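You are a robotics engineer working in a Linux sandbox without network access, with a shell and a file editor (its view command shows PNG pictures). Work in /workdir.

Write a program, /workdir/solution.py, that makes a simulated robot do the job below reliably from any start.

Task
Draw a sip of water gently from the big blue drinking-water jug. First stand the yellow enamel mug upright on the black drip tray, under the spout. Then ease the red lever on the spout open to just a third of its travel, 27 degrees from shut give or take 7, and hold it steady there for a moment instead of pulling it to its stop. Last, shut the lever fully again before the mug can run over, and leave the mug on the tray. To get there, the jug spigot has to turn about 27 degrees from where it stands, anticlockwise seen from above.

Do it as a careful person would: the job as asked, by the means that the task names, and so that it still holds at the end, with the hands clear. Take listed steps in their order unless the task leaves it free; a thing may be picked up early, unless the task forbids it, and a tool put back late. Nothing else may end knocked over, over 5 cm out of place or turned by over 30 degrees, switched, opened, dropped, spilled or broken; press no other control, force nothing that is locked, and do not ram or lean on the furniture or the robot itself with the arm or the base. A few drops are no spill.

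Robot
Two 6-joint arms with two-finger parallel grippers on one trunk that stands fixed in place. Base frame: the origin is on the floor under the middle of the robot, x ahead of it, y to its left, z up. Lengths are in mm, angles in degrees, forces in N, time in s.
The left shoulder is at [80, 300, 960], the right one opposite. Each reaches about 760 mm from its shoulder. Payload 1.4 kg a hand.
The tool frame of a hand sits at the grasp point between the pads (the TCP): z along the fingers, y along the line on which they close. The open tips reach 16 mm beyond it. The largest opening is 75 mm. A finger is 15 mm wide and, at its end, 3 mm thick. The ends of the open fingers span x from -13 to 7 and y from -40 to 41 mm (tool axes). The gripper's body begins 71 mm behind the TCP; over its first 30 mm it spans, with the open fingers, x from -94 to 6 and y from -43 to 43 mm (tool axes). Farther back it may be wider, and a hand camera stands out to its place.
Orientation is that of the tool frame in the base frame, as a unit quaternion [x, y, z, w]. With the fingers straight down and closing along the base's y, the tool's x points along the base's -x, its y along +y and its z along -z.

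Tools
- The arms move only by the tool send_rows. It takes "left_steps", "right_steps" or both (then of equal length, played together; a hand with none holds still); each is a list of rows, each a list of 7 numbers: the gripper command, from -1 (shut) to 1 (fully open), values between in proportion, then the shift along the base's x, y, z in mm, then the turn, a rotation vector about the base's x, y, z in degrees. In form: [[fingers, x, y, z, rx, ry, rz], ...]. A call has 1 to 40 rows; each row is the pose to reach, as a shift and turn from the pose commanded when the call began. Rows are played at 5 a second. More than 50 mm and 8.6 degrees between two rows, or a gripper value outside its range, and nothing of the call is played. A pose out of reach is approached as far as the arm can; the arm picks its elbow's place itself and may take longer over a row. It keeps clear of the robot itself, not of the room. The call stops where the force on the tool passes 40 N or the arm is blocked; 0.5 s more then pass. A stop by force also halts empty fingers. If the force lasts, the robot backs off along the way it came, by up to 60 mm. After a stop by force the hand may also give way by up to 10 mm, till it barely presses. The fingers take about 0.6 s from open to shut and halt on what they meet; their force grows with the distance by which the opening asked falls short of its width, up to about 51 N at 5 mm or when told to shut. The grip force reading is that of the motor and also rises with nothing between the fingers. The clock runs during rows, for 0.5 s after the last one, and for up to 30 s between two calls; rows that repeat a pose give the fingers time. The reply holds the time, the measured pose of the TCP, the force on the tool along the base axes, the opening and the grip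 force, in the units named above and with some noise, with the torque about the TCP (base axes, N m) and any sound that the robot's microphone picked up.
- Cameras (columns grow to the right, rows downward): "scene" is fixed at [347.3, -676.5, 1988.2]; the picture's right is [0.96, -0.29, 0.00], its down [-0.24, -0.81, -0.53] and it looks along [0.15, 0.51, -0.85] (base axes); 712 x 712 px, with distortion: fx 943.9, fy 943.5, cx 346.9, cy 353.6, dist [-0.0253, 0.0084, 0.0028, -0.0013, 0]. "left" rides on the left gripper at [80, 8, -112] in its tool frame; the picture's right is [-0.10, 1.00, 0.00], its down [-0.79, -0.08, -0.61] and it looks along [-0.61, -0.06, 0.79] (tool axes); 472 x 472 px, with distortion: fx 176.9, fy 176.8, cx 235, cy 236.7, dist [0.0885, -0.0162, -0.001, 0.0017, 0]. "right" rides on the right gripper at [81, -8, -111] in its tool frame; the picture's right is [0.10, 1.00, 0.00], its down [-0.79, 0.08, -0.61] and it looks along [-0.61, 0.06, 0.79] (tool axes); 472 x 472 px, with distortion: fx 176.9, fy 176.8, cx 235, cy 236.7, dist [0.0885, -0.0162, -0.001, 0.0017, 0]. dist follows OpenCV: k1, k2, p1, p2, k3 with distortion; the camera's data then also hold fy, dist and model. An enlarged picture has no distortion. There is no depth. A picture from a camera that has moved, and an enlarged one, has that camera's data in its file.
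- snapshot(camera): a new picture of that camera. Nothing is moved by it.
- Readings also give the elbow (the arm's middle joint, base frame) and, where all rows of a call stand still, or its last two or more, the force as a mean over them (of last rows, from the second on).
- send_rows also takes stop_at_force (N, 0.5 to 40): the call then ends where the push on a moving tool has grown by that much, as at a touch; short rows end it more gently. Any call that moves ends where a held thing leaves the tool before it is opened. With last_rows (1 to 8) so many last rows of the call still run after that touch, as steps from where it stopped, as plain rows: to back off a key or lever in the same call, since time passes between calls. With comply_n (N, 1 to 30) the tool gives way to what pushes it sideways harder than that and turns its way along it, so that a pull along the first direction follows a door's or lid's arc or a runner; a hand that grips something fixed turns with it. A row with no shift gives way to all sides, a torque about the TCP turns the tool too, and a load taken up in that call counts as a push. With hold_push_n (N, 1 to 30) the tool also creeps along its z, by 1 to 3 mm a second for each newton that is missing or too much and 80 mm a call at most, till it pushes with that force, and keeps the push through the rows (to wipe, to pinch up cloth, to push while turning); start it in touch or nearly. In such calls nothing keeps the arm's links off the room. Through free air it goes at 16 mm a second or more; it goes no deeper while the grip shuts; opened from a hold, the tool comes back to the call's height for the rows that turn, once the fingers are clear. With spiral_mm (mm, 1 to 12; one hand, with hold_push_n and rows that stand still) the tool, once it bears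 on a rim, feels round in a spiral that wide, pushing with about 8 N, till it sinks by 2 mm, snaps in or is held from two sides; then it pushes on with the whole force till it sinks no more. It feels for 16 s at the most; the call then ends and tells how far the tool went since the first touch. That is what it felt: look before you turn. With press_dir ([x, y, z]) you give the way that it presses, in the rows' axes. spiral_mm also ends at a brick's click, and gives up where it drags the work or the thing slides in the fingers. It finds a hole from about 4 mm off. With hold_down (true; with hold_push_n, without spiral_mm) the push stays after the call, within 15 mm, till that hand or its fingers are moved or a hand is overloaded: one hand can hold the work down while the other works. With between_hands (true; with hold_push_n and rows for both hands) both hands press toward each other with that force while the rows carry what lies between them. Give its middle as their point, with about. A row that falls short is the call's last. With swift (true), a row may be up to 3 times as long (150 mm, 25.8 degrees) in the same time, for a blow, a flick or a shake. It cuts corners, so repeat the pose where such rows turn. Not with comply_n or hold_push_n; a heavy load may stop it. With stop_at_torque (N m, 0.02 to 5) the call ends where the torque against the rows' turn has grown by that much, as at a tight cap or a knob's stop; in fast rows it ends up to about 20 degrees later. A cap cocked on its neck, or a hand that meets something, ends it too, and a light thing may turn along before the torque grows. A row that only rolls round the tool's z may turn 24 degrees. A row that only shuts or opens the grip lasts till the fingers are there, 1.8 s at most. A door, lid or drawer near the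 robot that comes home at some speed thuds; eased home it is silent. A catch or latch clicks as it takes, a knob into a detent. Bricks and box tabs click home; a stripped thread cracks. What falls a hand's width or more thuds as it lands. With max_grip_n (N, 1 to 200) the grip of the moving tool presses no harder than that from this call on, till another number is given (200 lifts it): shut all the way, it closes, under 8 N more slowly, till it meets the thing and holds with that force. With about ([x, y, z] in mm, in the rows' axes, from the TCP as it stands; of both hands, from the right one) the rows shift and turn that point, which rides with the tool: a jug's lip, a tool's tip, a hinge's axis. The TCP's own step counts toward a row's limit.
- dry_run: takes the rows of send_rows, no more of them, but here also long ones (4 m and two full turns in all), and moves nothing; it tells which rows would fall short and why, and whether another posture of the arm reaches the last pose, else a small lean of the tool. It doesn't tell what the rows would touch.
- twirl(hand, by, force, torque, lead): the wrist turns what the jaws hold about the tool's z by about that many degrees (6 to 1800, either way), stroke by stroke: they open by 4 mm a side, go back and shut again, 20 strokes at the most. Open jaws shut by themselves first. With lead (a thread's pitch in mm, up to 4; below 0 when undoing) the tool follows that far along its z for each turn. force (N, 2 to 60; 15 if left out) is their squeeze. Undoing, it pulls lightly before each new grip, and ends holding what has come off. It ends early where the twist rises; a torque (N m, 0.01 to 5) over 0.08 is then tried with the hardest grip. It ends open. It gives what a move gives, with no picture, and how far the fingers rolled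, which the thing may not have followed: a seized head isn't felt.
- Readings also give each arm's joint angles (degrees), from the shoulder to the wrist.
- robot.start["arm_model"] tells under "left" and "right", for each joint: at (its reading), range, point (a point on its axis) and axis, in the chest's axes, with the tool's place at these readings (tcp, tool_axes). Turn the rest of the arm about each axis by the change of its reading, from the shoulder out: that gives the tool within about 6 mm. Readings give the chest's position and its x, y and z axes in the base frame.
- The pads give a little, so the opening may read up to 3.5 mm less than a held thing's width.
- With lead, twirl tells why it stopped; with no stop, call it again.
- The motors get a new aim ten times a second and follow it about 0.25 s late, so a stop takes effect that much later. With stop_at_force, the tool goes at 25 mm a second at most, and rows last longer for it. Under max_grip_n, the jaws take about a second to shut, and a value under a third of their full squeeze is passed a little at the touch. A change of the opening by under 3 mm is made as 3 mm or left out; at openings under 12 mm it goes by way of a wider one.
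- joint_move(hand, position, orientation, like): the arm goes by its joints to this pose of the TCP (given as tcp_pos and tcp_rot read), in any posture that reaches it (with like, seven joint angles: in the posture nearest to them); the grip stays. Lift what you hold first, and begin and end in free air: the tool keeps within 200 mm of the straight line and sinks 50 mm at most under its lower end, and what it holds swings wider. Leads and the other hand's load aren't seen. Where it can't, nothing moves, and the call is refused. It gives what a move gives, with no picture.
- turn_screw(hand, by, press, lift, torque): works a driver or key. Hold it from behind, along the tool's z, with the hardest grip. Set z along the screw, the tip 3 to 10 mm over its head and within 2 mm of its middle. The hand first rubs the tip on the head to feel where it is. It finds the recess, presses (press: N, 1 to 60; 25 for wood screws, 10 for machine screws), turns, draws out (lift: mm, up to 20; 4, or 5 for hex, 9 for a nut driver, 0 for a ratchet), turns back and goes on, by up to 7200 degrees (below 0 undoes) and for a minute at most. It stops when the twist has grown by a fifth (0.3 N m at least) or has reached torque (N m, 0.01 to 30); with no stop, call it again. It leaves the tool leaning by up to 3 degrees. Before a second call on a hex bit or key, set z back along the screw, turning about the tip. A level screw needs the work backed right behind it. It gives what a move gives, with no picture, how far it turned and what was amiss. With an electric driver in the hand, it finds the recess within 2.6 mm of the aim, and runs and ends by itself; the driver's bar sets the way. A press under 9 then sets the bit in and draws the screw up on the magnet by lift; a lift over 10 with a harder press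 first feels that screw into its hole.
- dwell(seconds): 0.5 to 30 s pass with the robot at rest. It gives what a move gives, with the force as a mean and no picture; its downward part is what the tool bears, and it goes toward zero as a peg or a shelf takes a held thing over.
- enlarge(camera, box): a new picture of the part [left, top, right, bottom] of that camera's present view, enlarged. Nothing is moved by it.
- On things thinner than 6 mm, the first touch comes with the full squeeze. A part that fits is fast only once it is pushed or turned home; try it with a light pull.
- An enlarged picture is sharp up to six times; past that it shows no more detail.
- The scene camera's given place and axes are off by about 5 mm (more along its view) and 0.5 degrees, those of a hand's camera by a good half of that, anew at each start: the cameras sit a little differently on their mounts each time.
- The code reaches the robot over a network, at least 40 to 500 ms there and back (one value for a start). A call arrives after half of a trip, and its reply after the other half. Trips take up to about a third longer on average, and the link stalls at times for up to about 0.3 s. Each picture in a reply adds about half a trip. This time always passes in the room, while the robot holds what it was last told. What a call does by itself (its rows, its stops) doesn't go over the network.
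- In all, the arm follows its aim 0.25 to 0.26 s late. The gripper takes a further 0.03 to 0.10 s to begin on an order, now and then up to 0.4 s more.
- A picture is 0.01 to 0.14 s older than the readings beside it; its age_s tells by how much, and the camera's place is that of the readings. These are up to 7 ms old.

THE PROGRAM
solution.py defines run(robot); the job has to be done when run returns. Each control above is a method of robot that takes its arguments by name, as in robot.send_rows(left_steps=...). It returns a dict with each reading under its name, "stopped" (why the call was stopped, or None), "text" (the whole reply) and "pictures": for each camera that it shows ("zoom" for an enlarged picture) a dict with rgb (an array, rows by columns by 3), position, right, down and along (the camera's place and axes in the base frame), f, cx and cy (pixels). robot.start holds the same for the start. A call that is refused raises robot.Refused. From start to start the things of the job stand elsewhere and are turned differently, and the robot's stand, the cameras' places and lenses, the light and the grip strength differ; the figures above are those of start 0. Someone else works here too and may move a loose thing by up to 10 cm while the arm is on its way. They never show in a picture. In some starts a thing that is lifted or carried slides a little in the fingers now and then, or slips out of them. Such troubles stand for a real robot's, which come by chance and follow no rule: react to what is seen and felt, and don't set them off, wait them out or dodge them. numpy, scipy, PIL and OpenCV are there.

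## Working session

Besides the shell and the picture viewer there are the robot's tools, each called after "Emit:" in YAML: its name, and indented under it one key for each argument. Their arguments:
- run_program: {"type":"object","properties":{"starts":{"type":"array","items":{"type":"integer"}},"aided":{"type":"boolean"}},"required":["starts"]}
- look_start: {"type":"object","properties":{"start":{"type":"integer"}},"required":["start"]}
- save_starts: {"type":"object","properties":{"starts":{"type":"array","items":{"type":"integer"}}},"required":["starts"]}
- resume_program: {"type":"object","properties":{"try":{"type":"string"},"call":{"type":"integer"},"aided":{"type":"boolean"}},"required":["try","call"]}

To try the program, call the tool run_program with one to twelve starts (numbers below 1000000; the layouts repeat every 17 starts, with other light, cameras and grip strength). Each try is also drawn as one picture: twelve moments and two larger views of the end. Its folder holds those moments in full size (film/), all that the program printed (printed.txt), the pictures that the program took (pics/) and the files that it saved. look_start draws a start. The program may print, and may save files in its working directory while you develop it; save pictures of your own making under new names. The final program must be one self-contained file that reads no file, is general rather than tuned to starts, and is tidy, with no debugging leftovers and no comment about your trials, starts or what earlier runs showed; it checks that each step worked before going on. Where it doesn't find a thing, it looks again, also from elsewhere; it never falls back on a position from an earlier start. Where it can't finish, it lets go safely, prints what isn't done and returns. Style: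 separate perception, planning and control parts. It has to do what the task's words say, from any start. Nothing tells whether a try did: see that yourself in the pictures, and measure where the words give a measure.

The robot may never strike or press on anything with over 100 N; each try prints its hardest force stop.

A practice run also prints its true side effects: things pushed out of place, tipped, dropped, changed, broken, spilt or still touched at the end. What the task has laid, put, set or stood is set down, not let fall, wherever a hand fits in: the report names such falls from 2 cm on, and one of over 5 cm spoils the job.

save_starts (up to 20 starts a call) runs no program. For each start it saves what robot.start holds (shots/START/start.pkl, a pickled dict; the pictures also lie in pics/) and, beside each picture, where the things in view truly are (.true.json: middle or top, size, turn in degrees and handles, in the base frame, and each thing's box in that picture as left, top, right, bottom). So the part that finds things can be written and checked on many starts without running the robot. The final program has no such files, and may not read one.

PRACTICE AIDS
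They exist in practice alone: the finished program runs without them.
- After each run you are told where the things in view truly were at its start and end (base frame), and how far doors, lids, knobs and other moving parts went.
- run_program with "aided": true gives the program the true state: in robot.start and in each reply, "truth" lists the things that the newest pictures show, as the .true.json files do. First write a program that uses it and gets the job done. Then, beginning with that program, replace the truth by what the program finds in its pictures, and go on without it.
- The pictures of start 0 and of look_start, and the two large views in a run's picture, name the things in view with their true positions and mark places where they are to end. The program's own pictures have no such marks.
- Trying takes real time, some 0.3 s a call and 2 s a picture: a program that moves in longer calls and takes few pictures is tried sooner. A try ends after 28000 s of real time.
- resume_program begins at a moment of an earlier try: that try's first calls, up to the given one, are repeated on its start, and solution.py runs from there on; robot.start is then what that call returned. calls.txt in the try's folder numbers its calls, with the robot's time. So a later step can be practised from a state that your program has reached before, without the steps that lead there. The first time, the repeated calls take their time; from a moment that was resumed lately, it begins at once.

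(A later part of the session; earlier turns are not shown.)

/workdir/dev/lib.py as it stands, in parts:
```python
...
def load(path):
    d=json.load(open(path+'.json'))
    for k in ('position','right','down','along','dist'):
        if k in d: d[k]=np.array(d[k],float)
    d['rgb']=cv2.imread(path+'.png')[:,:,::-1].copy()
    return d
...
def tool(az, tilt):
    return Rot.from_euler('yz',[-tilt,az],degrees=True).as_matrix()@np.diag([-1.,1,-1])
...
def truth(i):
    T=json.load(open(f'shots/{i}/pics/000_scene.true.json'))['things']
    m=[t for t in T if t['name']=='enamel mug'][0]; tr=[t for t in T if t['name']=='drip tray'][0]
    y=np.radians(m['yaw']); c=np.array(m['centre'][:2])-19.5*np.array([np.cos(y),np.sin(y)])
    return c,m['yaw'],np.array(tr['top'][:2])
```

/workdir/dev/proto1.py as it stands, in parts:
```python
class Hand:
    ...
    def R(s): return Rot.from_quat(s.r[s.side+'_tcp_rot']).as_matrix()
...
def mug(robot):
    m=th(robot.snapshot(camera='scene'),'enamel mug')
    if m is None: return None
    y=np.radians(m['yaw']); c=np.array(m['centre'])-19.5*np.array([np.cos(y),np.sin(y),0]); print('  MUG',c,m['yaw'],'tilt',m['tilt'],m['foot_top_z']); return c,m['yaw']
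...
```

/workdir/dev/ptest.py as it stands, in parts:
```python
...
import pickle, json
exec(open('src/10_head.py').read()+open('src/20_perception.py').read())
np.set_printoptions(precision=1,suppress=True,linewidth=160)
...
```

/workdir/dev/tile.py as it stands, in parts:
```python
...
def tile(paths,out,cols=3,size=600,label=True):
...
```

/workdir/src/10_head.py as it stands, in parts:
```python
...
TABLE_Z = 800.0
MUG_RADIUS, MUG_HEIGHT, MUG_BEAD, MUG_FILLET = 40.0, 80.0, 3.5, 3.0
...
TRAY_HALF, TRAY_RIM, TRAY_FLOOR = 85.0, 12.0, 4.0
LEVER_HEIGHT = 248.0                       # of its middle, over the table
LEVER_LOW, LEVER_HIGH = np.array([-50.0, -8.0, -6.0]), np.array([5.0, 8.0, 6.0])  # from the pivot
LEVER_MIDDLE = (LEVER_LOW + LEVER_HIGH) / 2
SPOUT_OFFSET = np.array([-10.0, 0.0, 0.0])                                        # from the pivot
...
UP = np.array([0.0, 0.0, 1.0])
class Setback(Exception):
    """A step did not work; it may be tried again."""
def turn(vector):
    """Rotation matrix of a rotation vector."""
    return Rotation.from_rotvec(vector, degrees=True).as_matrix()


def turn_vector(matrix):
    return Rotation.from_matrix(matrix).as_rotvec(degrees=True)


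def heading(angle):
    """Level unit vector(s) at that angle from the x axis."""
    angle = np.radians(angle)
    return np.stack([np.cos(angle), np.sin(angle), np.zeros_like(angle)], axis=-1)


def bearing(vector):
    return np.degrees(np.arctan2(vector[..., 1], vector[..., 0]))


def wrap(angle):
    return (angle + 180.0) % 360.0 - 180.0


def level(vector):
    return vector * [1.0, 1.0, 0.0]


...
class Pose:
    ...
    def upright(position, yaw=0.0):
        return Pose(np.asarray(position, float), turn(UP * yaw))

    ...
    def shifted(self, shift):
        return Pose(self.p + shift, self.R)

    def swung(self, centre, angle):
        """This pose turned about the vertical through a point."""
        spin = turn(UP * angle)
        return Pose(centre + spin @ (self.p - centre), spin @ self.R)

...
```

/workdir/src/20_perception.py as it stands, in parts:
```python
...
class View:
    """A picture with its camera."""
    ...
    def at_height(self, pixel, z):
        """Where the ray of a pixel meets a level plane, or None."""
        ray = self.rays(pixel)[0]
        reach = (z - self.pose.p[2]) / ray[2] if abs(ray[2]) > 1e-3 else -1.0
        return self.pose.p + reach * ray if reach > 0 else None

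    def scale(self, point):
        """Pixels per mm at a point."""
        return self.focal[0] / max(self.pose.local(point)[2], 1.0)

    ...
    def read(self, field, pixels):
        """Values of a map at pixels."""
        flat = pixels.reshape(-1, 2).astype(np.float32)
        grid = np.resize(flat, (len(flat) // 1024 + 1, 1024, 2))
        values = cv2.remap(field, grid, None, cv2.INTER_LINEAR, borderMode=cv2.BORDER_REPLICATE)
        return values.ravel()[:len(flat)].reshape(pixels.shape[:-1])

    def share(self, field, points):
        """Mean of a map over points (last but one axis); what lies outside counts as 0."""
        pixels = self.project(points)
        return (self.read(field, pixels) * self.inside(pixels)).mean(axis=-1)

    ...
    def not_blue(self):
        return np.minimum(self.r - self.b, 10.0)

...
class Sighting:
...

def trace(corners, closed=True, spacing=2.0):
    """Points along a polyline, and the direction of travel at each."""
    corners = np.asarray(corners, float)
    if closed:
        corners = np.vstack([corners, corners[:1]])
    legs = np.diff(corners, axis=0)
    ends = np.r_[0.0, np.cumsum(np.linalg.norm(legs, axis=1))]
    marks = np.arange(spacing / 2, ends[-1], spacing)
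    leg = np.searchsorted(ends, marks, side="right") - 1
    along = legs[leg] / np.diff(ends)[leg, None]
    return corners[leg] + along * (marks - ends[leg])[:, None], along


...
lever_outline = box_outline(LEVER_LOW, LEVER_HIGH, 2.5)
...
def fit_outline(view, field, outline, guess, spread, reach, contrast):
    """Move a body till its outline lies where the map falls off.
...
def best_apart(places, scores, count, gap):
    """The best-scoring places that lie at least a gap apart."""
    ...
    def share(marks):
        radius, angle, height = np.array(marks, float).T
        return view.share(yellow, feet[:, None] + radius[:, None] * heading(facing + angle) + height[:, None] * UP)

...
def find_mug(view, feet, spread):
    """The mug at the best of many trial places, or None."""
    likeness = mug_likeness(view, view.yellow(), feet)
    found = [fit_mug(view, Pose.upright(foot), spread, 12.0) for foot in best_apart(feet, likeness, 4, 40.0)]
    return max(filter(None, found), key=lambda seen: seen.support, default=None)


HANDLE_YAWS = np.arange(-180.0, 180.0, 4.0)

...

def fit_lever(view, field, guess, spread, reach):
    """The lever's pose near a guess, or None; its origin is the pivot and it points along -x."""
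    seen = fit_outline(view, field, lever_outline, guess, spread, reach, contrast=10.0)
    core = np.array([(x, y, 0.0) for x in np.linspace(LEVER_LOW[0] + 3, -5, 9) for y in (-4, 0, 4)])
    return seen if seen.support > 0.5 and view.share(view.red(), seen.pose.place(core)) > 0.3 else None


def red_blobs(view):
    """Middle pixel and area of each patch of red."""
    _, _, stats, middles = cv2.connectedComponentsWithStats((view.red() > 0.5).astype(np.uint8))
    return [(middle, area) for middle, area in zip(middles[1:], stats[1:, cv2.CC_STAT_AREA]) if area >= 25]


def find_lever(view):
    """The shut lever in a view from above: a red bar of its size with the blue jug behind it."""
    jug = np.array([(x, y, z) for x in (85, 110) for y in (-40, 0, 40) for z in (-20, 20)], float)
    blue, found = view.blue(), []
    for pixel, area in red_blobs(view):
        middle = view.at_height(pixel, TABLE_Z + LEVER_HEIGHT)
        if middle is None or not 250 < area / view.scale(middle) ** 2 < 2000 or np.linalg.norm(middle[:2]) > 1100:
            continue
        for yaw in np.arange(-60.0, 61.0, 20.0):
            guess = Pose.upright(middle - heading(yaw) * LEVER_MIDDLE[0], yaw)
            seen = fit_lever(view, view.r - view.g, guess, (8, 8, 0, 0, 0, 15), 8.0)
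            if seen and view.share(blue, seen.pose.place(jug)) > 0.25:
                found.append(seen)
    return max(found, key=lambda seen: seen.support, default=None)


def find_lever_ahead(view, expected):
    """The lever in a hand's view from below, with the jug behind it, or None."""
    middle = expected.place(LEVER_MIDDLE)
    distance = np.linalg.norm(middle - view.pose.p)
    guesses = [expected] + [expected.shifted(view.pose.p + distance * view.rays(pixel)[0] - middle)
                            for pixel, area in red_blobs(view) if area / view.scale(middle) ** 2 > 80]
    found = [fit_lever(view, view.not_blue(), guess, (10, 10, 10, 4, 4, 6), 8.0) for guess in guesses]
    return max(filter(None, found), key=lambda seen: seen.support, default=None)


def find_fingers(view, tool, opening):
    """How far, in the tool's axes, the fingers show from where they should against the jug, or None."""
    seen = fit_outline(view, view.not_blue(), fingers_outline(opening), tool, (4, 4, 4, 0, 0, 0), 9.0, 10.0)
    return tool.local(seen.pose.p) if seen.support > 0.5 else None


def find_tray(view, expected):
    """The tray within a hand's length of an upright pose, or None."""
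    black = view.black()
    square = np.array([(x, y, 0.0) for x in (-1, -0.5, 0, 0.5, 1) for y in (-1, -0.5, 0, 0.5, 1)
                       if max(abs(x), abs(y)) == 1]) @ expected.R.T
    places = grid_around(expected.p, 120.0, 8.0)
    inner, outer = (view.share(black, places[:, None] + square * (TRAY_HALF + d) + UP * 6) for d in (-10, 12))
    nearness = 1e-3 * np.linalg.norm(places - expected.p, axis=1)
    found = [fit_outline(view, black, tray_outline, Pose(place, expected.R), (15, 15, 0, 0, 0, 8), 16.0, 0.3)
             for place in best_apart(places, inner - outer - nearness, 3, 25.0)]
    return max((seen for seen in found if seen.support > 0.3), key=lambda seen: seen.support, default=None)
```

```bash
cd /workdir && python3 - <<'EOF'
import re
p='src/20_perception.py'; s=open(p).read()
a=s.index("def fit_lever("); b=s.index("def red_blobs(")
s=s[:a]+s[b:]
a=s.index("def find_lever(view)"); b=s.index("def find_fingers(")
s=s[:a]+'''def find_lever(view):
    """The lever in a view from above, or None: a red bar of its size with the blue jug behind it.

    The origin of its pose is the pivot, and it points along -x.
    """
    core = np.array([(x, y, 0.0) for x in np.linspace(LEVER_LOW[0] + 5, -5, 9) for y in (-4, 0, 4)])
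    jug = np.array([(x, y, z) for x in (85, 110) for y in (-40, 0, 40) for z in (-20, 20)], float)
    red, blue, found = view.red(), view.blue(), []
    for pixel, area in red_blobs(view):
        middle = view.at_height(pixel, TABLE_Z + LEVER_HEIGHT)
        if middle is None or not 250 < area / view.scale(middle) ** 2 < 2000 or np.linalg.norm(middle[:2]) > 1100:
            continue
        for yaw in np.arange(-60.0, 61.0, 20.0):
            guess = Pose.upright(middle - heading(yaw) * LEVER_MIDDLE[0], yaw)
            seen = fit_outline(view, view.r - view.g, lever_outline, guess, (8, 8, 0, 0, 0, 15), 8.0, 10.0)
            if view.share(red, seen.pose.place(core)) > 0.5 and view.share(blue, seen.pose.place(jug)) > 0.25:
                found.append(seen)
    return best_of(found, 0.5)


def find_lever_ahead(view, expected, radius):
    """The lever near a pose in a hand's view from below, or None; it shows dark against the jug."""
    marks = np.arange(-radius, radius + 1e-6, 3.0)
    places = expected.place([(0.0, y, z) for y in marks for z in marks])
    border = lever_outline(expected.local(view.pose.p))[0] - LEVER_MIDDLE
    blue = view.blue()
    inner, outer = (view.share(blue, places[:, None] + (LEVER_MIDDLE + size * border) @ expected.R.T)
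                    for size in (0.6, 1.4))
    found = [fit_outline(view, view.not_blue(), lever_outline, Pose(place, expected.R), (10, 10, 10, 4, 4, 6), 6.0, 10.0)
             for place in best_apart(places, outer - inner, 3, 12.0)]
    return best_of(found, 0.5)


'''+s[b:]
s=s.replace('''def trace(''','''def best_of(sightings, least_support):
    return max((seen for seen in sightings if seen and seen.support > least_support),
               key=lambda seen: seen.support, default=None)


def trace(''')
s=s.replace("    return max(filter(None, found), key=lambda seen: seen.support, default=None)\n\n\nHANDLE","    return best_of(found, 0.45)\n\n\nHANDLE")
s=s.replace("    return max((seen for seen in found if seen.support > 0.3), key=lambda seen: seen.support, default=None)","    return best_of(found, 0.3)")
open(p,'w').write(s)
EOF
cat > src/30_planning.py <<'EOF'
# ----------------------------------------------------------------------------
# Planning
# ----------------------------------------------------------------------------
RIM_TILTS = (68.0, 58.0)                   # of the fingers, from straight down
RIM_GRIP = np.array([4.0, MUG_RADIUS - 2.0, MUG_HEIGHT - 2.0])      # TCP from the mug's foot: ahead, aside, up
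RIM_APPROACH = ((85.0, 62.0), (24.0, 26.0))                         # back and up from the grip
HANDLE_GAP = 60.0                          # least angle round the mug between grip and handle
CARRY_HEIGHT = TRAY_RIM + 9.0
GATE = 45.0                                # the mug goes this last stretch straight along the fingers
LEVER_TILT = 80.0
LEVER_GRIP = 38.0                          # TCP from the pivot
LEVER_APPROACH = (75.0, 36.0)
TRANSIT_FLOOR = TABLE_Z + MUG_HEIGHT + 5.0
AZIMUTHS = np.arange(-80.0, 81.0, 5.0)

HAND_BALLS = np.array([(x, side * y, z, radius) for side in (-1, 1) for x, y, z, radius in (
    (-3, 16, 2, 12), (-16, 16, -26, 22), (-30, 14, -50, 26), (-74, 12, -48, 17), (-70, 20, -86, 25),
    (-18, 20, -86, 25), (-43, 0, -130, 34), (-43, 0, -175, 34), (-43, 0, -215, 34),
    (38, 0, -130, 22), (84, 0, -116, 20))], float)
WRIST_BALL = np.array([-112.0, 0.0, -167.0]), 42.0
FOREARM_RADIUS = 35.0
ROBOT_BEAM = np.array([-90.0, -410.0, 0.0]), np.array([170.0, 410.0, 875.0])
SITE_BOXES = np.array([                    # from the table under the spout; x runs toward the jug
    [(-40, -8, 242), (15, 8, 254)],        # lever
    [(-12, -12, 198), (12, 12, 230)],      # spout
    [(0, -13, 215), (90, 13, 241)],        # pipe
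    [(70, -170, 0), (390, 170, 188)],      # stand
    [(-290, 305, 0), (400, 900, 65)],      # whatever lies on the table to either side
    [(-290, -900, 0), (400, -305, 65)]], float)
JUG_AXIS, JUG_RADIUS = np.array([225.0, 0.0]), 148.0


def tool_axes(azimuth, tilt):
    """Orientation of a hand that points along an azimuth, raised by a tilt from straight down."""
    return turn(UP * azimuth) @ turn([0.0, -tilt, 0.0]) @ np.diag([-1.0, 1.0, -1.0])


def azimuth_of(tool):
    return float(wrap(bearing(tool.R[:, 1]) - 90.0))


def backed(tool, back, up=0.0):
    return tool.shifted(up * UP - back * heading(azimuth_of(tool)))


def lever_grip(lever):
    """Pose of a hand that holds the lever from its free end."""
    return Pose(lever.place([-LEVER_GRIP, 0.0, 0.0]), tool_axes(lever.yaw, LEVER_TILT))


def lever_of(site):
    return Pose(site.place(UP * LEVER_HEIGHT - SPOUT_OFFSET), site.R)


def site_of(lever, yaw):
    """The frame of the work: on the table under the spout, with x toward the jug."""
    return Pose.upright(level(lever.p + turn(UP * yaw) @ SPOUT_OFFSET) + UP * TABLE_Z, yaw)


def eased(count):
    """Fractions of a move that starts and ends softly; the largest step is 1.5 / count."""
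    part = np.arange(1, count + 1) / count
    return part * part * (3.0 - 2.0 * part)


def straight_line(start, end, step, step_angle):
    shift, spin = end.p - start.p, turn_vector(end.R @ start.R.T)
    count = int(np.ceil(1.5 * max(np.linalg.norm(shift) / step, np.linalg.norm(spin) / step_angle, 0.1)))
    return [Pose(start.p + part * shift, turn(part * spin) @ start.R) for part in eased(count)]


def box_distance(points, low, high):
    beyond = np.maximum(low - points, points - high)
    return np.linalg.norm(np.maximum(beyond, 0.0), axis=-1) + np.minimum(beyond.max(axis=-1), 0.0)


class Arm:
    """Kinematics of one arm, for many postures at once."""

    def __init__(self, start, name):
        model, chest = start["arm_model"][name], np.asarray(start["chest position"], float)
        self.moving = [index for index, axis in enumerate(model["axis"]) if np.any(axis)]
        self.rest, self.range, points, axes = (np.array(model[key], float)[self.moving]
                                               for key in ("at", "range", "point", "axis"))
        self.points, self.axes = points + chest, axes / np.linalg.norm(axes, axis=1, keepdims=True)
        self.tool = Pose(model["tcp"] + chest, Rotation.from_matrix(np.transpose(model["tool_axes"])).as_matrix())
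        self.shoulder = self.points[1]

    def links(self, joints):
        """Turn and shift of each link from its rest."""
        spin, shift, links = np.eye(3)[None], 0.0, []
        for angles, rest, point, axis in zip(joints.T, self.rest, self.points, self.axes):
            own = turn(np.outer(angles - rest, axis))
            shift = shift + (spin @ (point - own @ point)[..., None])[..., 0]
            spin = spin @ own
            links.append((spin, shift))
        return links

    def tools(self, joints):
        spin, shift = self.links(joints)[-1]
        return [Pose(p, R) for p, R in zip(spin @ self.tool.p + shift, spin @ self.tool.R)]

    def solve(self, poses):
        """Joint angles for tool poses, and whether they reach them."""
        goal_p, goal_R = np.array([pose.p for pose in poses]), np.array([pose.R for pose in poses])
        joints, lever_arm = np.tile(self.rest, (len(poses), 1)), 200.0
        for _ in range(30):
            links = self.links(joints)
            tcp = links[-1][0] @ self.tool.p + links[-1][1]
            twist = turn_vector(goal_R @ (links[-1][0] @ self.tool.R).transpose(0, 2, 1))
            miss = np.c_[goal_p - tcp, lever_arm * np.radians(twist)]
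            rates = np.stack([np.c_[np.cross(spin @ axis, tcp - spin @ point - shift), lever_arm * spin @ axis]
                              for (spin, shift), point, axis in zip(links, self.points, self.axes)], axis=1)
            step = np.linalg.solve(rates @ rates.transpose(0, 2, 1) + 100.0 * np.eye(6), rates @ miss[..., None])
            step = np.degrees(step[..., 0])
            step /= np.maximum(np.abs(step).max(axis=1, keepdims=True) / 25.0, 1.0)
            joints = np.clip(joints + step, *self.range.T)
        return joints, np.linalg.norm(miss, axis=1) < 1.0

    def margin(self, joints):
        return np.minimum(joints - self.range[:, 0], self.range[:, 1] - joints).min(axis=-1)

    def balls(self, joints):
        """Centres and radii of balls that stand for the hand, the wrist and the forearm."""
        links = self.links(joints)
        forearm = np.linspace(self.points[2], self.points[3], 5)
        parts = ((5, self.tool.place(HAND_BALLS[:, :3]), HAND_BALLS[:, 3]),
                 (3, self.tool.place([WRIST_BALL[0]]), [WRIST_BALL[1]]),
                 (2, forearm, [FOREARM_RADIUS] * len(forearm)))
        centres = [points @ links[link][0].transpose(0, 2, 1) + links[link][1][:, None] for link, points, _ in parts]
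        return np.concatenate(centres, axis=1), np.concatenate([radii for _, _, radii in parts])

    def aside(self, angle, reach=320.0, height=1020.0, tilt=50.0):
        """A pose near the shoulder, turned outward by an angle."""
        azimuth = angle * np.sign(self.shoulder[1])
        return Pose(level(self.shoulder) + reach * heading(azimuth) + UP * height, tool_axes(azimuth, tilt))


@dataclass
class Transfer:
    """How a hand takes the mug by its rim and where it stands it."""
    cost: float
    side: int               # 1 at the mug's left, -1 at its right
    tilt: float
    pick_azimuth: float
    place_azimuth: float

    def grip(self, mug, azimuth):
        ahead, aside, up = RIM_GRIP
        outward = self.side * aside * heading(azimuth + 90.0) + ahead * heading(azimuth)
        return Pose(mug.place(UP * up + mug.R.T @ outward), tool_axes(azimuth, self.tilt))

    def stations(self, start, goal):
        """Places of the mug's foot on its way, each with the hand's azimuth."""
        gate = goal - GATE * heading(self.place_azimuth)
        if np.linalg.norm(level(goal - start)) < 1.5 * GATE:
            gate = goal
        swing = self.place_azimuth - self.pick_azimuth
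        count = int(np.ceil(max(np.linalg.norm(gate - start) / 50.0, abs(swing) / 15.0, 1.0)))
        way = [(start + part * (gate - start), self.pick_azimuth + part * swing)
               for part in np.arange(1, count + 1) / count]
        return way if gate is goal else way + [(goal, self.place_azimuth)]


class Planner:
    """Chooses grips and routes for one arm, given the site as that arm has it."""

    def __init__(self, arm, site=None):
        self.arm, self.site = arm, site

    def clearance(self, joints, floor):
        centres, radii = self.arm.balls(joints)
        gaps = [centres[..., 2] - floor, box_distance(centres, *ROBOT_BEAM)]
        if self.site is not None:
            local = self.site.local(centres)
            gaps += [box_distance(local, low, high) for low, high in SITE_BOXES]
            gaps.append(np.linalg.norm(local[..., :2] - JUG_AXIS, axis=-1) - JUG_RADIUS)
        return (np.min(gaps, axis=0) - radii).min(axis=-1)

    def strain(self, poses):
        """How awkward each pose is; infinite where the arm cannot take it."""
        joints, reached = self.arm.solve(poses)
        margin, gap = self.arm.margin(joints), self.clearance(joints, TABLE_Z)
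        cost = 0.02 * np.maximum(30.0 - margin, 0.0) ** 2 + 0.03 * np.maximum(22.0 - gap, 0.0) ** 2
        cost += 0.001 * (joints[:, 4] - self.arm.rest[4]) ** 2
        return np.where(reached & (margin > 8.0) & (gap > 2.0), cost, np.inf)

    def lever_strain(self, angles):
        """How awkward it is to come up to the lever and to hold it at these angles."""
        lever = lever_of(self.site)
        grip = lever_grip(lever)
        poses = [backed(grip, back) for back in LEVER_APPROACH] + [grip.swung(lever.p, angle) for angle in angles]
        joints, reached = self.arm.solve(poses)
        margin = self.arm.margin(joints).min()
        return -margin if reached.all() and margin > 5.0 else np.inf

    def rim_strain(self, transfer, foot):
        """Strain of a grip on a standing mug and of the way to it, for each of AZIMUTHS."""
        grips = [transfer.grip(Pose.upright(foot), azimuth) for azimuth in AZIMUTHS]
        steps = ((0.0, 0.0), (0.0, CARRY_HEIGHT - TRAY_FLOOR), RIM_APPROACH[0])
        strain = self.strain([backed(grip, *step) for grip in grips for step in steps])
        return strain.reshape(len(grips), -1).max(axis=1)

    def transfer(self, foot, handle_yaw, goal):
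        """The easiest way to move the mug to a goal, or None."""
        options = []
        for side in (1, -1):
            for rank, tilt in enumerate(RIM_TILTS):
                way = Transfer(0.0, side, tilt, 0.0, 0.0)
                handle_gap = np.abs(wrap(AZIMUTHS + 90.0 * side - handle_yaw))
                picks = self.rim_strain(way, foot) + 0.002 * np.maximum(90.0 - handle_gap, 0.0) ** 2
                picks[handle_gap < HANDLE_GAP + 5.0] = np.inf
                costs = picks[:, None] + self.rim_strain(way, goal) + 0.0005 * (AZIMUTHS[:, None] - AZIMUTHS) ** 2
                pick, place = np.unravel_index(costs.argmin(), costs.shape)
                way = Transfer(costs.min() + 4.0 * rank, side, tilt, AZIMUTHS[pick], AZIMUTHS[place])
                carried = [way.grip(Pose.upright(level(station) + UP * (TABLE_Z + CARRY_HEIGHT)), azimuth)
                           for station, azimuth in way.stations(foot, goal)]
                if np.isfinite(way.cost) and np.isfinite(self.strain(carried)).all():
                    options.append(way)
        return min(options, key=lambda way: way.cost, default=None)

    def route(self, joints, goal):
        """Tool poses that lead from these joint angles to a goal, above the things on the table."""
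        (end,), (reached,) = self.arm.solve([goal])
        if not reached:
            raise Setback("a pose is out of reach")
        parts = np.linspace(0.0, 1.0, 41)[:, None, None]
        bends = np.random.default_rng(0).normal(size=(300, 6)) * np.linspace(0.0, 25.0, 300)[:, None]
        paths = joints + parts * (end - joints) + 4.0 * parts * (1.0 - parts) * bends
        gaps = self.clearance(paths.reshape(-1, 6), TRANSIT_FLOOR).reshape(paths.shape[:2])
        margins = self.arm.margin(paths)
        costs = np.sum(np.maximum(45.0 - gaps, 0.0) ** 2 + 4.0 * np.maximum(15.0 - margins, 0.0) ** 2, axis=0) / 41
        best = np.argmin(costs + 0.3 * np.linalg.norm(bends, axis=1))
        if gaps[:, best].min() < min(gaps[0, best], gaps[-1, best], 10.0) - 5.0:
            raise Setback("there is no clear way for the arm")
        tools = self.arm.tools(paths[:, best])
        rows = np.cumsum([0.0] + [max(np.linalg.norm(after.p - before.p) / 36.0,
                                      np.linalg.norm(turn_vector(after.R @ before.R.T)) / 7.0, 1e-3)
                                  for before, after in zip(tools, tools[1:])])
        marks = np.interp(eased(int(np.ceil(1.5 * rows[-1]))) * rows[-1], rows, parts.ravel())[:, None]
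        return self.arm.tools(joints + marks * (end - joints) + 4.0 * marks * (1.0 - marks) * bends[best])
EOF
cat > dev/plantest.py <<'EOF'
import sys,time; sys.path.insert(0,'dev')
from lib import truth
import pickle
exec(''.join(open(f'src/{n}.py').read()+'\n\n' for n in ('10_head','20_perception','30_planning')))
np.set_printoptions(precision=1,suppress=True,linewidth=160)
if __name__=='__main__':
  for i in range(17):
    s=pickle.load(open(f'shots/{i}/start.pkl','rb')); m,y,t=truth(i); site=Pose.upright([*t,800.]); t0=time.time()
    print(i,m,round(y),t)
    for n in ('left','right'):
        P=Planner(Arm(s,n),site); tr=P.transfer(np.array([*m,800.]),y,site.p+4*UP)
        print('    ',n,'look %.0f swing %.0f'%(P.lever_strain([]),P.lever_strain([-5,0,34])),tr and (round(tr.cost,1),tr.side,tr.tilt,int(tr.pick_azimuth),int(tr.place_azimuth)),'%.1fs'%(time.time()-t0))
  for n in ('left','right'):
    A=Arm(s,n); print(A.solve([A.aside(35),A.aside(65),A.aside(-20,330,1250,20),A.aside(-20,330,1150,25)]))
EOF
python3 dev/plantest.py
cat > dev/x.py <<'EOF'
import sys; sys.path.insert(0,'dev')
from ptest import *
for i,piv in ((1,[685,-10,1048.]),(10,[735,-10,1048.])):
  for n in ('039','044','047'):
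    v=View(load(f'runs/003_start{i}/pics/{n}_zoom')); t0=time.time(); L=find_lever_ahead(v,Pose.upright(piv),45)
    print(i,n,L and (L.pose.p-piv,turn_vector(L.pose.R),round(L.support,2)),time.time()-t0)
EOF
python3 dev/x.py
```

```text
0 [580.6 142.7] -74 [725. -60.]
     left look -27 swing inf None 0.2s
     right look -58 swing -51 (np.float64(11.3), 1, 68.0, 45, 55) 0.4s
1 [517.  124.7] -121 [675. -10.]
     left look -48 swing inf (np.float64(9.8), 1, 68.0, -20, -25) 0.2s
     right look -50 swing -48 (np.float64(10.4), -1, 68.0, 45, 25) 0.4s
2 [508.  115.6] 128 [675.  40.]
     left look -52 swing inf (np.float64(11.1), 1, 68.0, -35, -25) 0.2s
     right look -45 swing -40 (np.float64(9.8), -1, 68.0, 35, 25) 0.4s
3 [620.4 216.3] 106 [675.  40.]
     left look -52 swing inf (np.float64(11.8), -1, 68.0, -20, -50) 0.2s
     right look -45 swing -40 None 0.4s
4 [284.8  72.1] 156 [475. -10.]
     left look -26 swing inf (np.float64(15.2), 1, 68.0, -75, -30) 0.2s
     right look -28 swing -28 (np.float64(11.8), -1, 68.0, 70, 30) 0.4s
5 [585.  125.8] -105 [625. -60.]
     left look -39 swing inf (np.float64(9.8), 1, 68.0, -15, -25) 0.2s
     right look -51 swing -50 (np.float64(11.2), 1, 68.0, 45, 55) 0.4s
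6 [503.1  63.5] 151 [675. -10.]
     left look -48 swing inf (np.float64(9.7), 1, 68.0, -25, -25) 0.2s
     right look -50 swing -48 (np.float64(9.8), -1, 68.0, 35, 25) 0.4s
7 [429.1  55.7] 158 [625. -10.]
     left look -43 swing inf (np.float64(10.9), 1, 68.0, -45, -30) 0.2s
     right look -45 swing -45 (np.float64(9.8), -1, 68.0, 35, 25) 0.4s
8 [454.4  70.6] 97 [675. -10.]
     left look -48 swing inf (np.float64(11.9), -1, 68.0, -25, -55) 0.2s
     right look -50 swing -48 (np.float64(9.8), -1, 68.0, 35, 25) 0.4s
9 [311.6 136.7] -5 [475. -10.]
     left look -26 swing inf (np.float64(21.9), -1, 68.0, -75, -60) 0.2s
     right look -28 swing -28 (np.float64(10.6), 1, 68.0, 70, 60) 0.4s
10 [535.4  86.1] 153 [725. -10.]
     left look -51 swing inf (np.float64(10.6), 1, 68.0, -20, -15) 0.2s
     right look -53 swing -29 (np.float64(9.8), -1, 68.0, 35, 25) 0.4s
11 [543.5 172.5] -64 [725. -10.]
     left look -51 swing inf (np.float64(10.5), 1, 68.0, -10, -15) 0.2s
     right look -53 swing -29 (np.float64(11.2), 1, 68.0, 50, 50) 0.4s
12 [450.5 151.2] 126 [625. -10.]
     left look -44 swing inf (np.float64(12.5), 1, 68.0, -35, -25) 0.2s
     right look -45 swing -45 (np.float64(9.9), -1, 68.0, 40, 25) 0.4s
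13 [588.5 150.7] 1 [675. -60.]
     left look -44 swing inf (np.float64(10.1), 1, 68.0, -5, -25) 0.2s
     right look -55 swing -53 (np.float64(11.1), -1, 68.0, 20, 25) 0.4s
14 [520.  173.4] -167 [725. -10.]
     left look -51 swing inf (np.float64(10.6), 1, 68.0, -15, -15) 0.2s
     right look -53 swing -29 (np.float64(9.9), -1, 68.0, 40, 25) 0.4s
15 [473.6 153.8] 80 [575. -10.]
     left look -39 swing inf (np.float64(12.7), -1, 68.0, -45, -55) 0.2s
     right look -40 swing -40 (np.float64(9.9), -1, 68.0, 40, 25) 0.4s
16 [487.7 178.5] 89 [725. -10.]
     left look -51 swing inf (np.float64(13.5), -1, 68.0, -10, -45) 0.2s
     right look -53 swing -29 (np.float64(9.9), -1, 68.0, 40, 25) 0.4s
(array([[-32.3, -20.2, 123.9,  26.3,  92.1,   1.8],
       [-60.5, -21.9, 125. ,  27.1,  93.4,   2.9],
       [ 18.8,  28.3,   4.9,  88. ,  89.6,  -1.1],
       [ 18.7,  19.8,  38.3,  88. ,  89.5,  -1.1]]), array([ True,  True, False, False]))
(array([[-32.2, -20.2, 123.9,  26.4,  92.1,   1.8],
       [-60.5, -22. , 125. ,  27.1,  93.4,   2.9],
       [ 18.8,  28.2,   5.2,  88. ,  89.6,  -1.1],
       [ 18.8,  19.8,  38.3,  88. ,  89.5,  -1.1]]), array([ True,  True, False, False]))
1 039 (array([  4.7,  -3.8, -11. ]), array([-2.5,  0.7,  1.3]), 1.0) 0.0466458797454834
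1 044 (array([ 7.6, -5. , -9.4]), array([-2.6,  1.2,  1.3]), 1.0) 0.038283586502075195
1 047 (array([ 5.3, -2.6, -9.6]), array([-2. ,  0.5,  1.7]), 0.75) 0.03538346290588379
10 039 (array([-8.8,  3. ,  9.9]), array([-3.1, -1.3,  0.7]), 1.0) 0.034177541732788086
10 044 (array([-4.6,  2.4, 10.9]), array([-1.8, -1. ,  0.4]), 1.0) 0.03557705879211426
10 047 (array([ -4.6,  -4.1, -33.2]), array([-3.3,  1. , -2.4]), 0.62) 0.034258365631103516
```

```bash
cd /workdir && python3 - <<'EOF'
p='src/30_planning.py'; s=open(p).read()
s=s.replace('''CARRY_HEIGHT = TRAY_RIM + 9.0
GATE = 45.0                                # the mug goes this last stretch straight along the fingers
''','''CARRY_HEIGHT = TRAY_RIM + 9.0              # of the mug's lowest point, over the table
LAST_HEIGHT = 8.0                          # the same at the goal, over what it is to stand on
GATE = 50.0                                # the mug goes this last stretch straight along the fingers
''')
s=s.replace('''    [(-12, -12, 198), (12, 12, 230)],      # spout
''','')
s=s.replace('''JUG_AXIS, JUG_RADIUS = np.array([225.0, 0.0]), 148.0
''','''SITE_POSTS = ((0.0, 12.0, 198.0, 235.0),   # spout: x, radius, lower and upper end
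              (225.0, 148.0, 188.0, 700.0))  # jug
''')
s=s.replace('''            gaps.append(np.linalg.norm(local[..., :2] - JUG_AXIS, axis=-1) - JUG_RADIUS)
''','''            for x, radius, low, high in SITE_POSTS:
                section = np.stack([np.hypot(local[..., 0] - x, local[..., 1]), local[..., 2]], axis=-1)
                gaps.append(box_distance(section, np.array([-radius, low]), np.array([radius, high])))
''')
a=s.index("    def stations("); b=s.index("class Planner")
s=s[:a]+'''    def stations(self, start, goal):
        """Places of the mug's lowest level on its way, each with the hand's azimuth."""
        start, over = (level(place) + UP * (TABLE_Z + CARRY_HEIGHT) for place in (start, goal))
        gate = over - min(GATE, np.linalg.norm(over - start)) * heading(self.place_azimuth)
        swing = self.place_azimuth - self.pick_azimuth
        count = int(np.ceil(max(np.linalg.norm(gate - start) / 50.0, abs(swing) / 15.0, 1.0)))
        way = [(start + part * (gate - start), self.pick_azimuth + part * swing)
               for part in np.arange(1, count + 1) / count]
        return way + [((gate + over) / 2, self.place_azimuth), (goal + UP * LAST_HEIGHT, self.place_azimuth)]


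'''+s[b:]
s=s.replace("(0.0, CARRY_HEIGHT - TRAY_FLOOR), RIM_APPROACH[0])","(0.0, LAST_HEIGHT), RIM_APPROACH[0])")
s=s.replace('''                carried = [way.grip(Pose.upright(level(station) + UP * (TABLE_Z + CARRY_HEIGHT)), azimuth)
                           for station, azimuth in way.stations(foot, goal)]''','''                carried = [way.grip(Pose.upright(station), azimuth) for station, azimuth in way.stations(foot, goal)]''')
open(p,'w').write(s)
EOF
python3 dev/plantest.py | sed 's/np.float64//' | head -51
```

```text
0 [580.6 142.7] -74 [725. -60.]
     left look -27 swing inf None 0.2s
     right look -58 swing -51 ((4.2), 1, 68.0, 40, 30) 0.4s
1 [517.  124.7] -121 [675. -10.]
     left look -48 swing inf ((4.1), 1, 68.0, -15, -20) 0.2s
     right look -50 swing -48 ((4.2), 1, 68.0, 45, 35) 0.4s
2 [508.  115.6] 128 [675.  40.]
     left look -52 swing inf ((4.1), -1, 68.0, -25, -25) 0.2s
     right look -45 swing -40 ((4.2), -1, 68.0, 40, 30) 0.4s
3 [620.4 216.3] 106 [675.  40.]
     left look -52 swing inf ((4.2), -1, 68.0, -15, -25) 0.2s
     right look -45 swing -40 None 0.4s
4 [284.8  72.1] 156 [475. -10.]
     left look -26 swing inf ((9.2), 1, 68.0, -75, -45) 0.2s
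     right look -28 swing -28 ((6.0), -1, 68.0, 70, 40) 0.4s
5 [585.  125.8] -105 [625. -60.]
     left look -39 swing inf ((4.2), 1, 68.0, -15, -25) 0.2s
     right look -51 swing -50 ((4.2), 1, 68.0, 40, 30) 0.4s
6 [503.1  63.5] 151 [675. -10.]
     left look -48 swing inf ((4.1), -1, 68.0, -30, -30) 0.2s
     right look -50 swing -48 ((4.2), -1, 68.0, 35, 25) 0.4s
7 [429.1  55.7] 158 [625. -10.]
     left look -43 swing inf ((5.2), 1, 68.0, -45, -30) 0.2s
     right look -45 swing -45 ((4.2), -1, 68.0, 35, 25) 0.4s
8 [454.4  70.6] 97 [675. -10.]
     left look -48 swing inf ((4.8), -1, 68.0, -25, -30) 0.2s
     right look -50 swing -48 ((4.2), -1, 68.0, 35, 25) 0.4s
9 [311.6 136.7] -5 [475. -10.]
     left look -26 swing inf ((16.0), -1, 68.0, -75, -50) 0.2s
     right look -28 swing -28 ((4.6), 1, 68.0, 70, 45) 0.4s
10 [535.4  86.1] 153 [725. -10.]
     left look -51 swing inf ((4.2), -1, 68.0, -30, -35) 0.2s
     right look -53 swing -29 ((4.2), -1, 68.0, 35, 25) 0.4s
11 [543.5 172.5] -64 [725. -10.]
     left look -51 swing inf ((4.2), 1, 68.0, -10, -15) 0.2s
     right look -53 swing -29 ((4.2), 1, 68.0, 45, 30) 0.4s
12 [450.5 151.2] 126 [625. -10.]
     left look -44 swing inf ((6.2), -1, 68.0, -5, -25) 0.2s
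     right look -45 swing -45 ((4.3), -1, 68.0, 40, 30) 0.4s
13 [588.5 150.7] 1 [675. -60.]
     left look -44 swing inf ((4.2), -1, 68.0, -20, -30) 0.2s
     right look -55 swing -53 ((4.2), 1, 68.0, 40, 30) 0.4s
14 [520.  173.4] -167 [725. -10.]
     left look -51 swing inf ((4.3), 1, 68.0, -15, -15) 0.2s
     right look -53 swing -29 ((4.2), -1, 68.0, 40, 25) 0.4s
15 [473.6 153.8] 80 [575. -10.]
     left look -39 swing inf ((5.6), -1, 68.0, -10, -30) 0.2s
     right look -40 swing -40 ((4.2), -1, 68.0, 40, 30) 0.4s
16 [487.7 178.5] 89 [725. -10.]
     left look -51 swing inf ((5.6), -1, 68.0, -10, -35) 0.2s
     right look -53 swing -29 ((4.3), -1, 68.0, 40, 25) 0.4s
```

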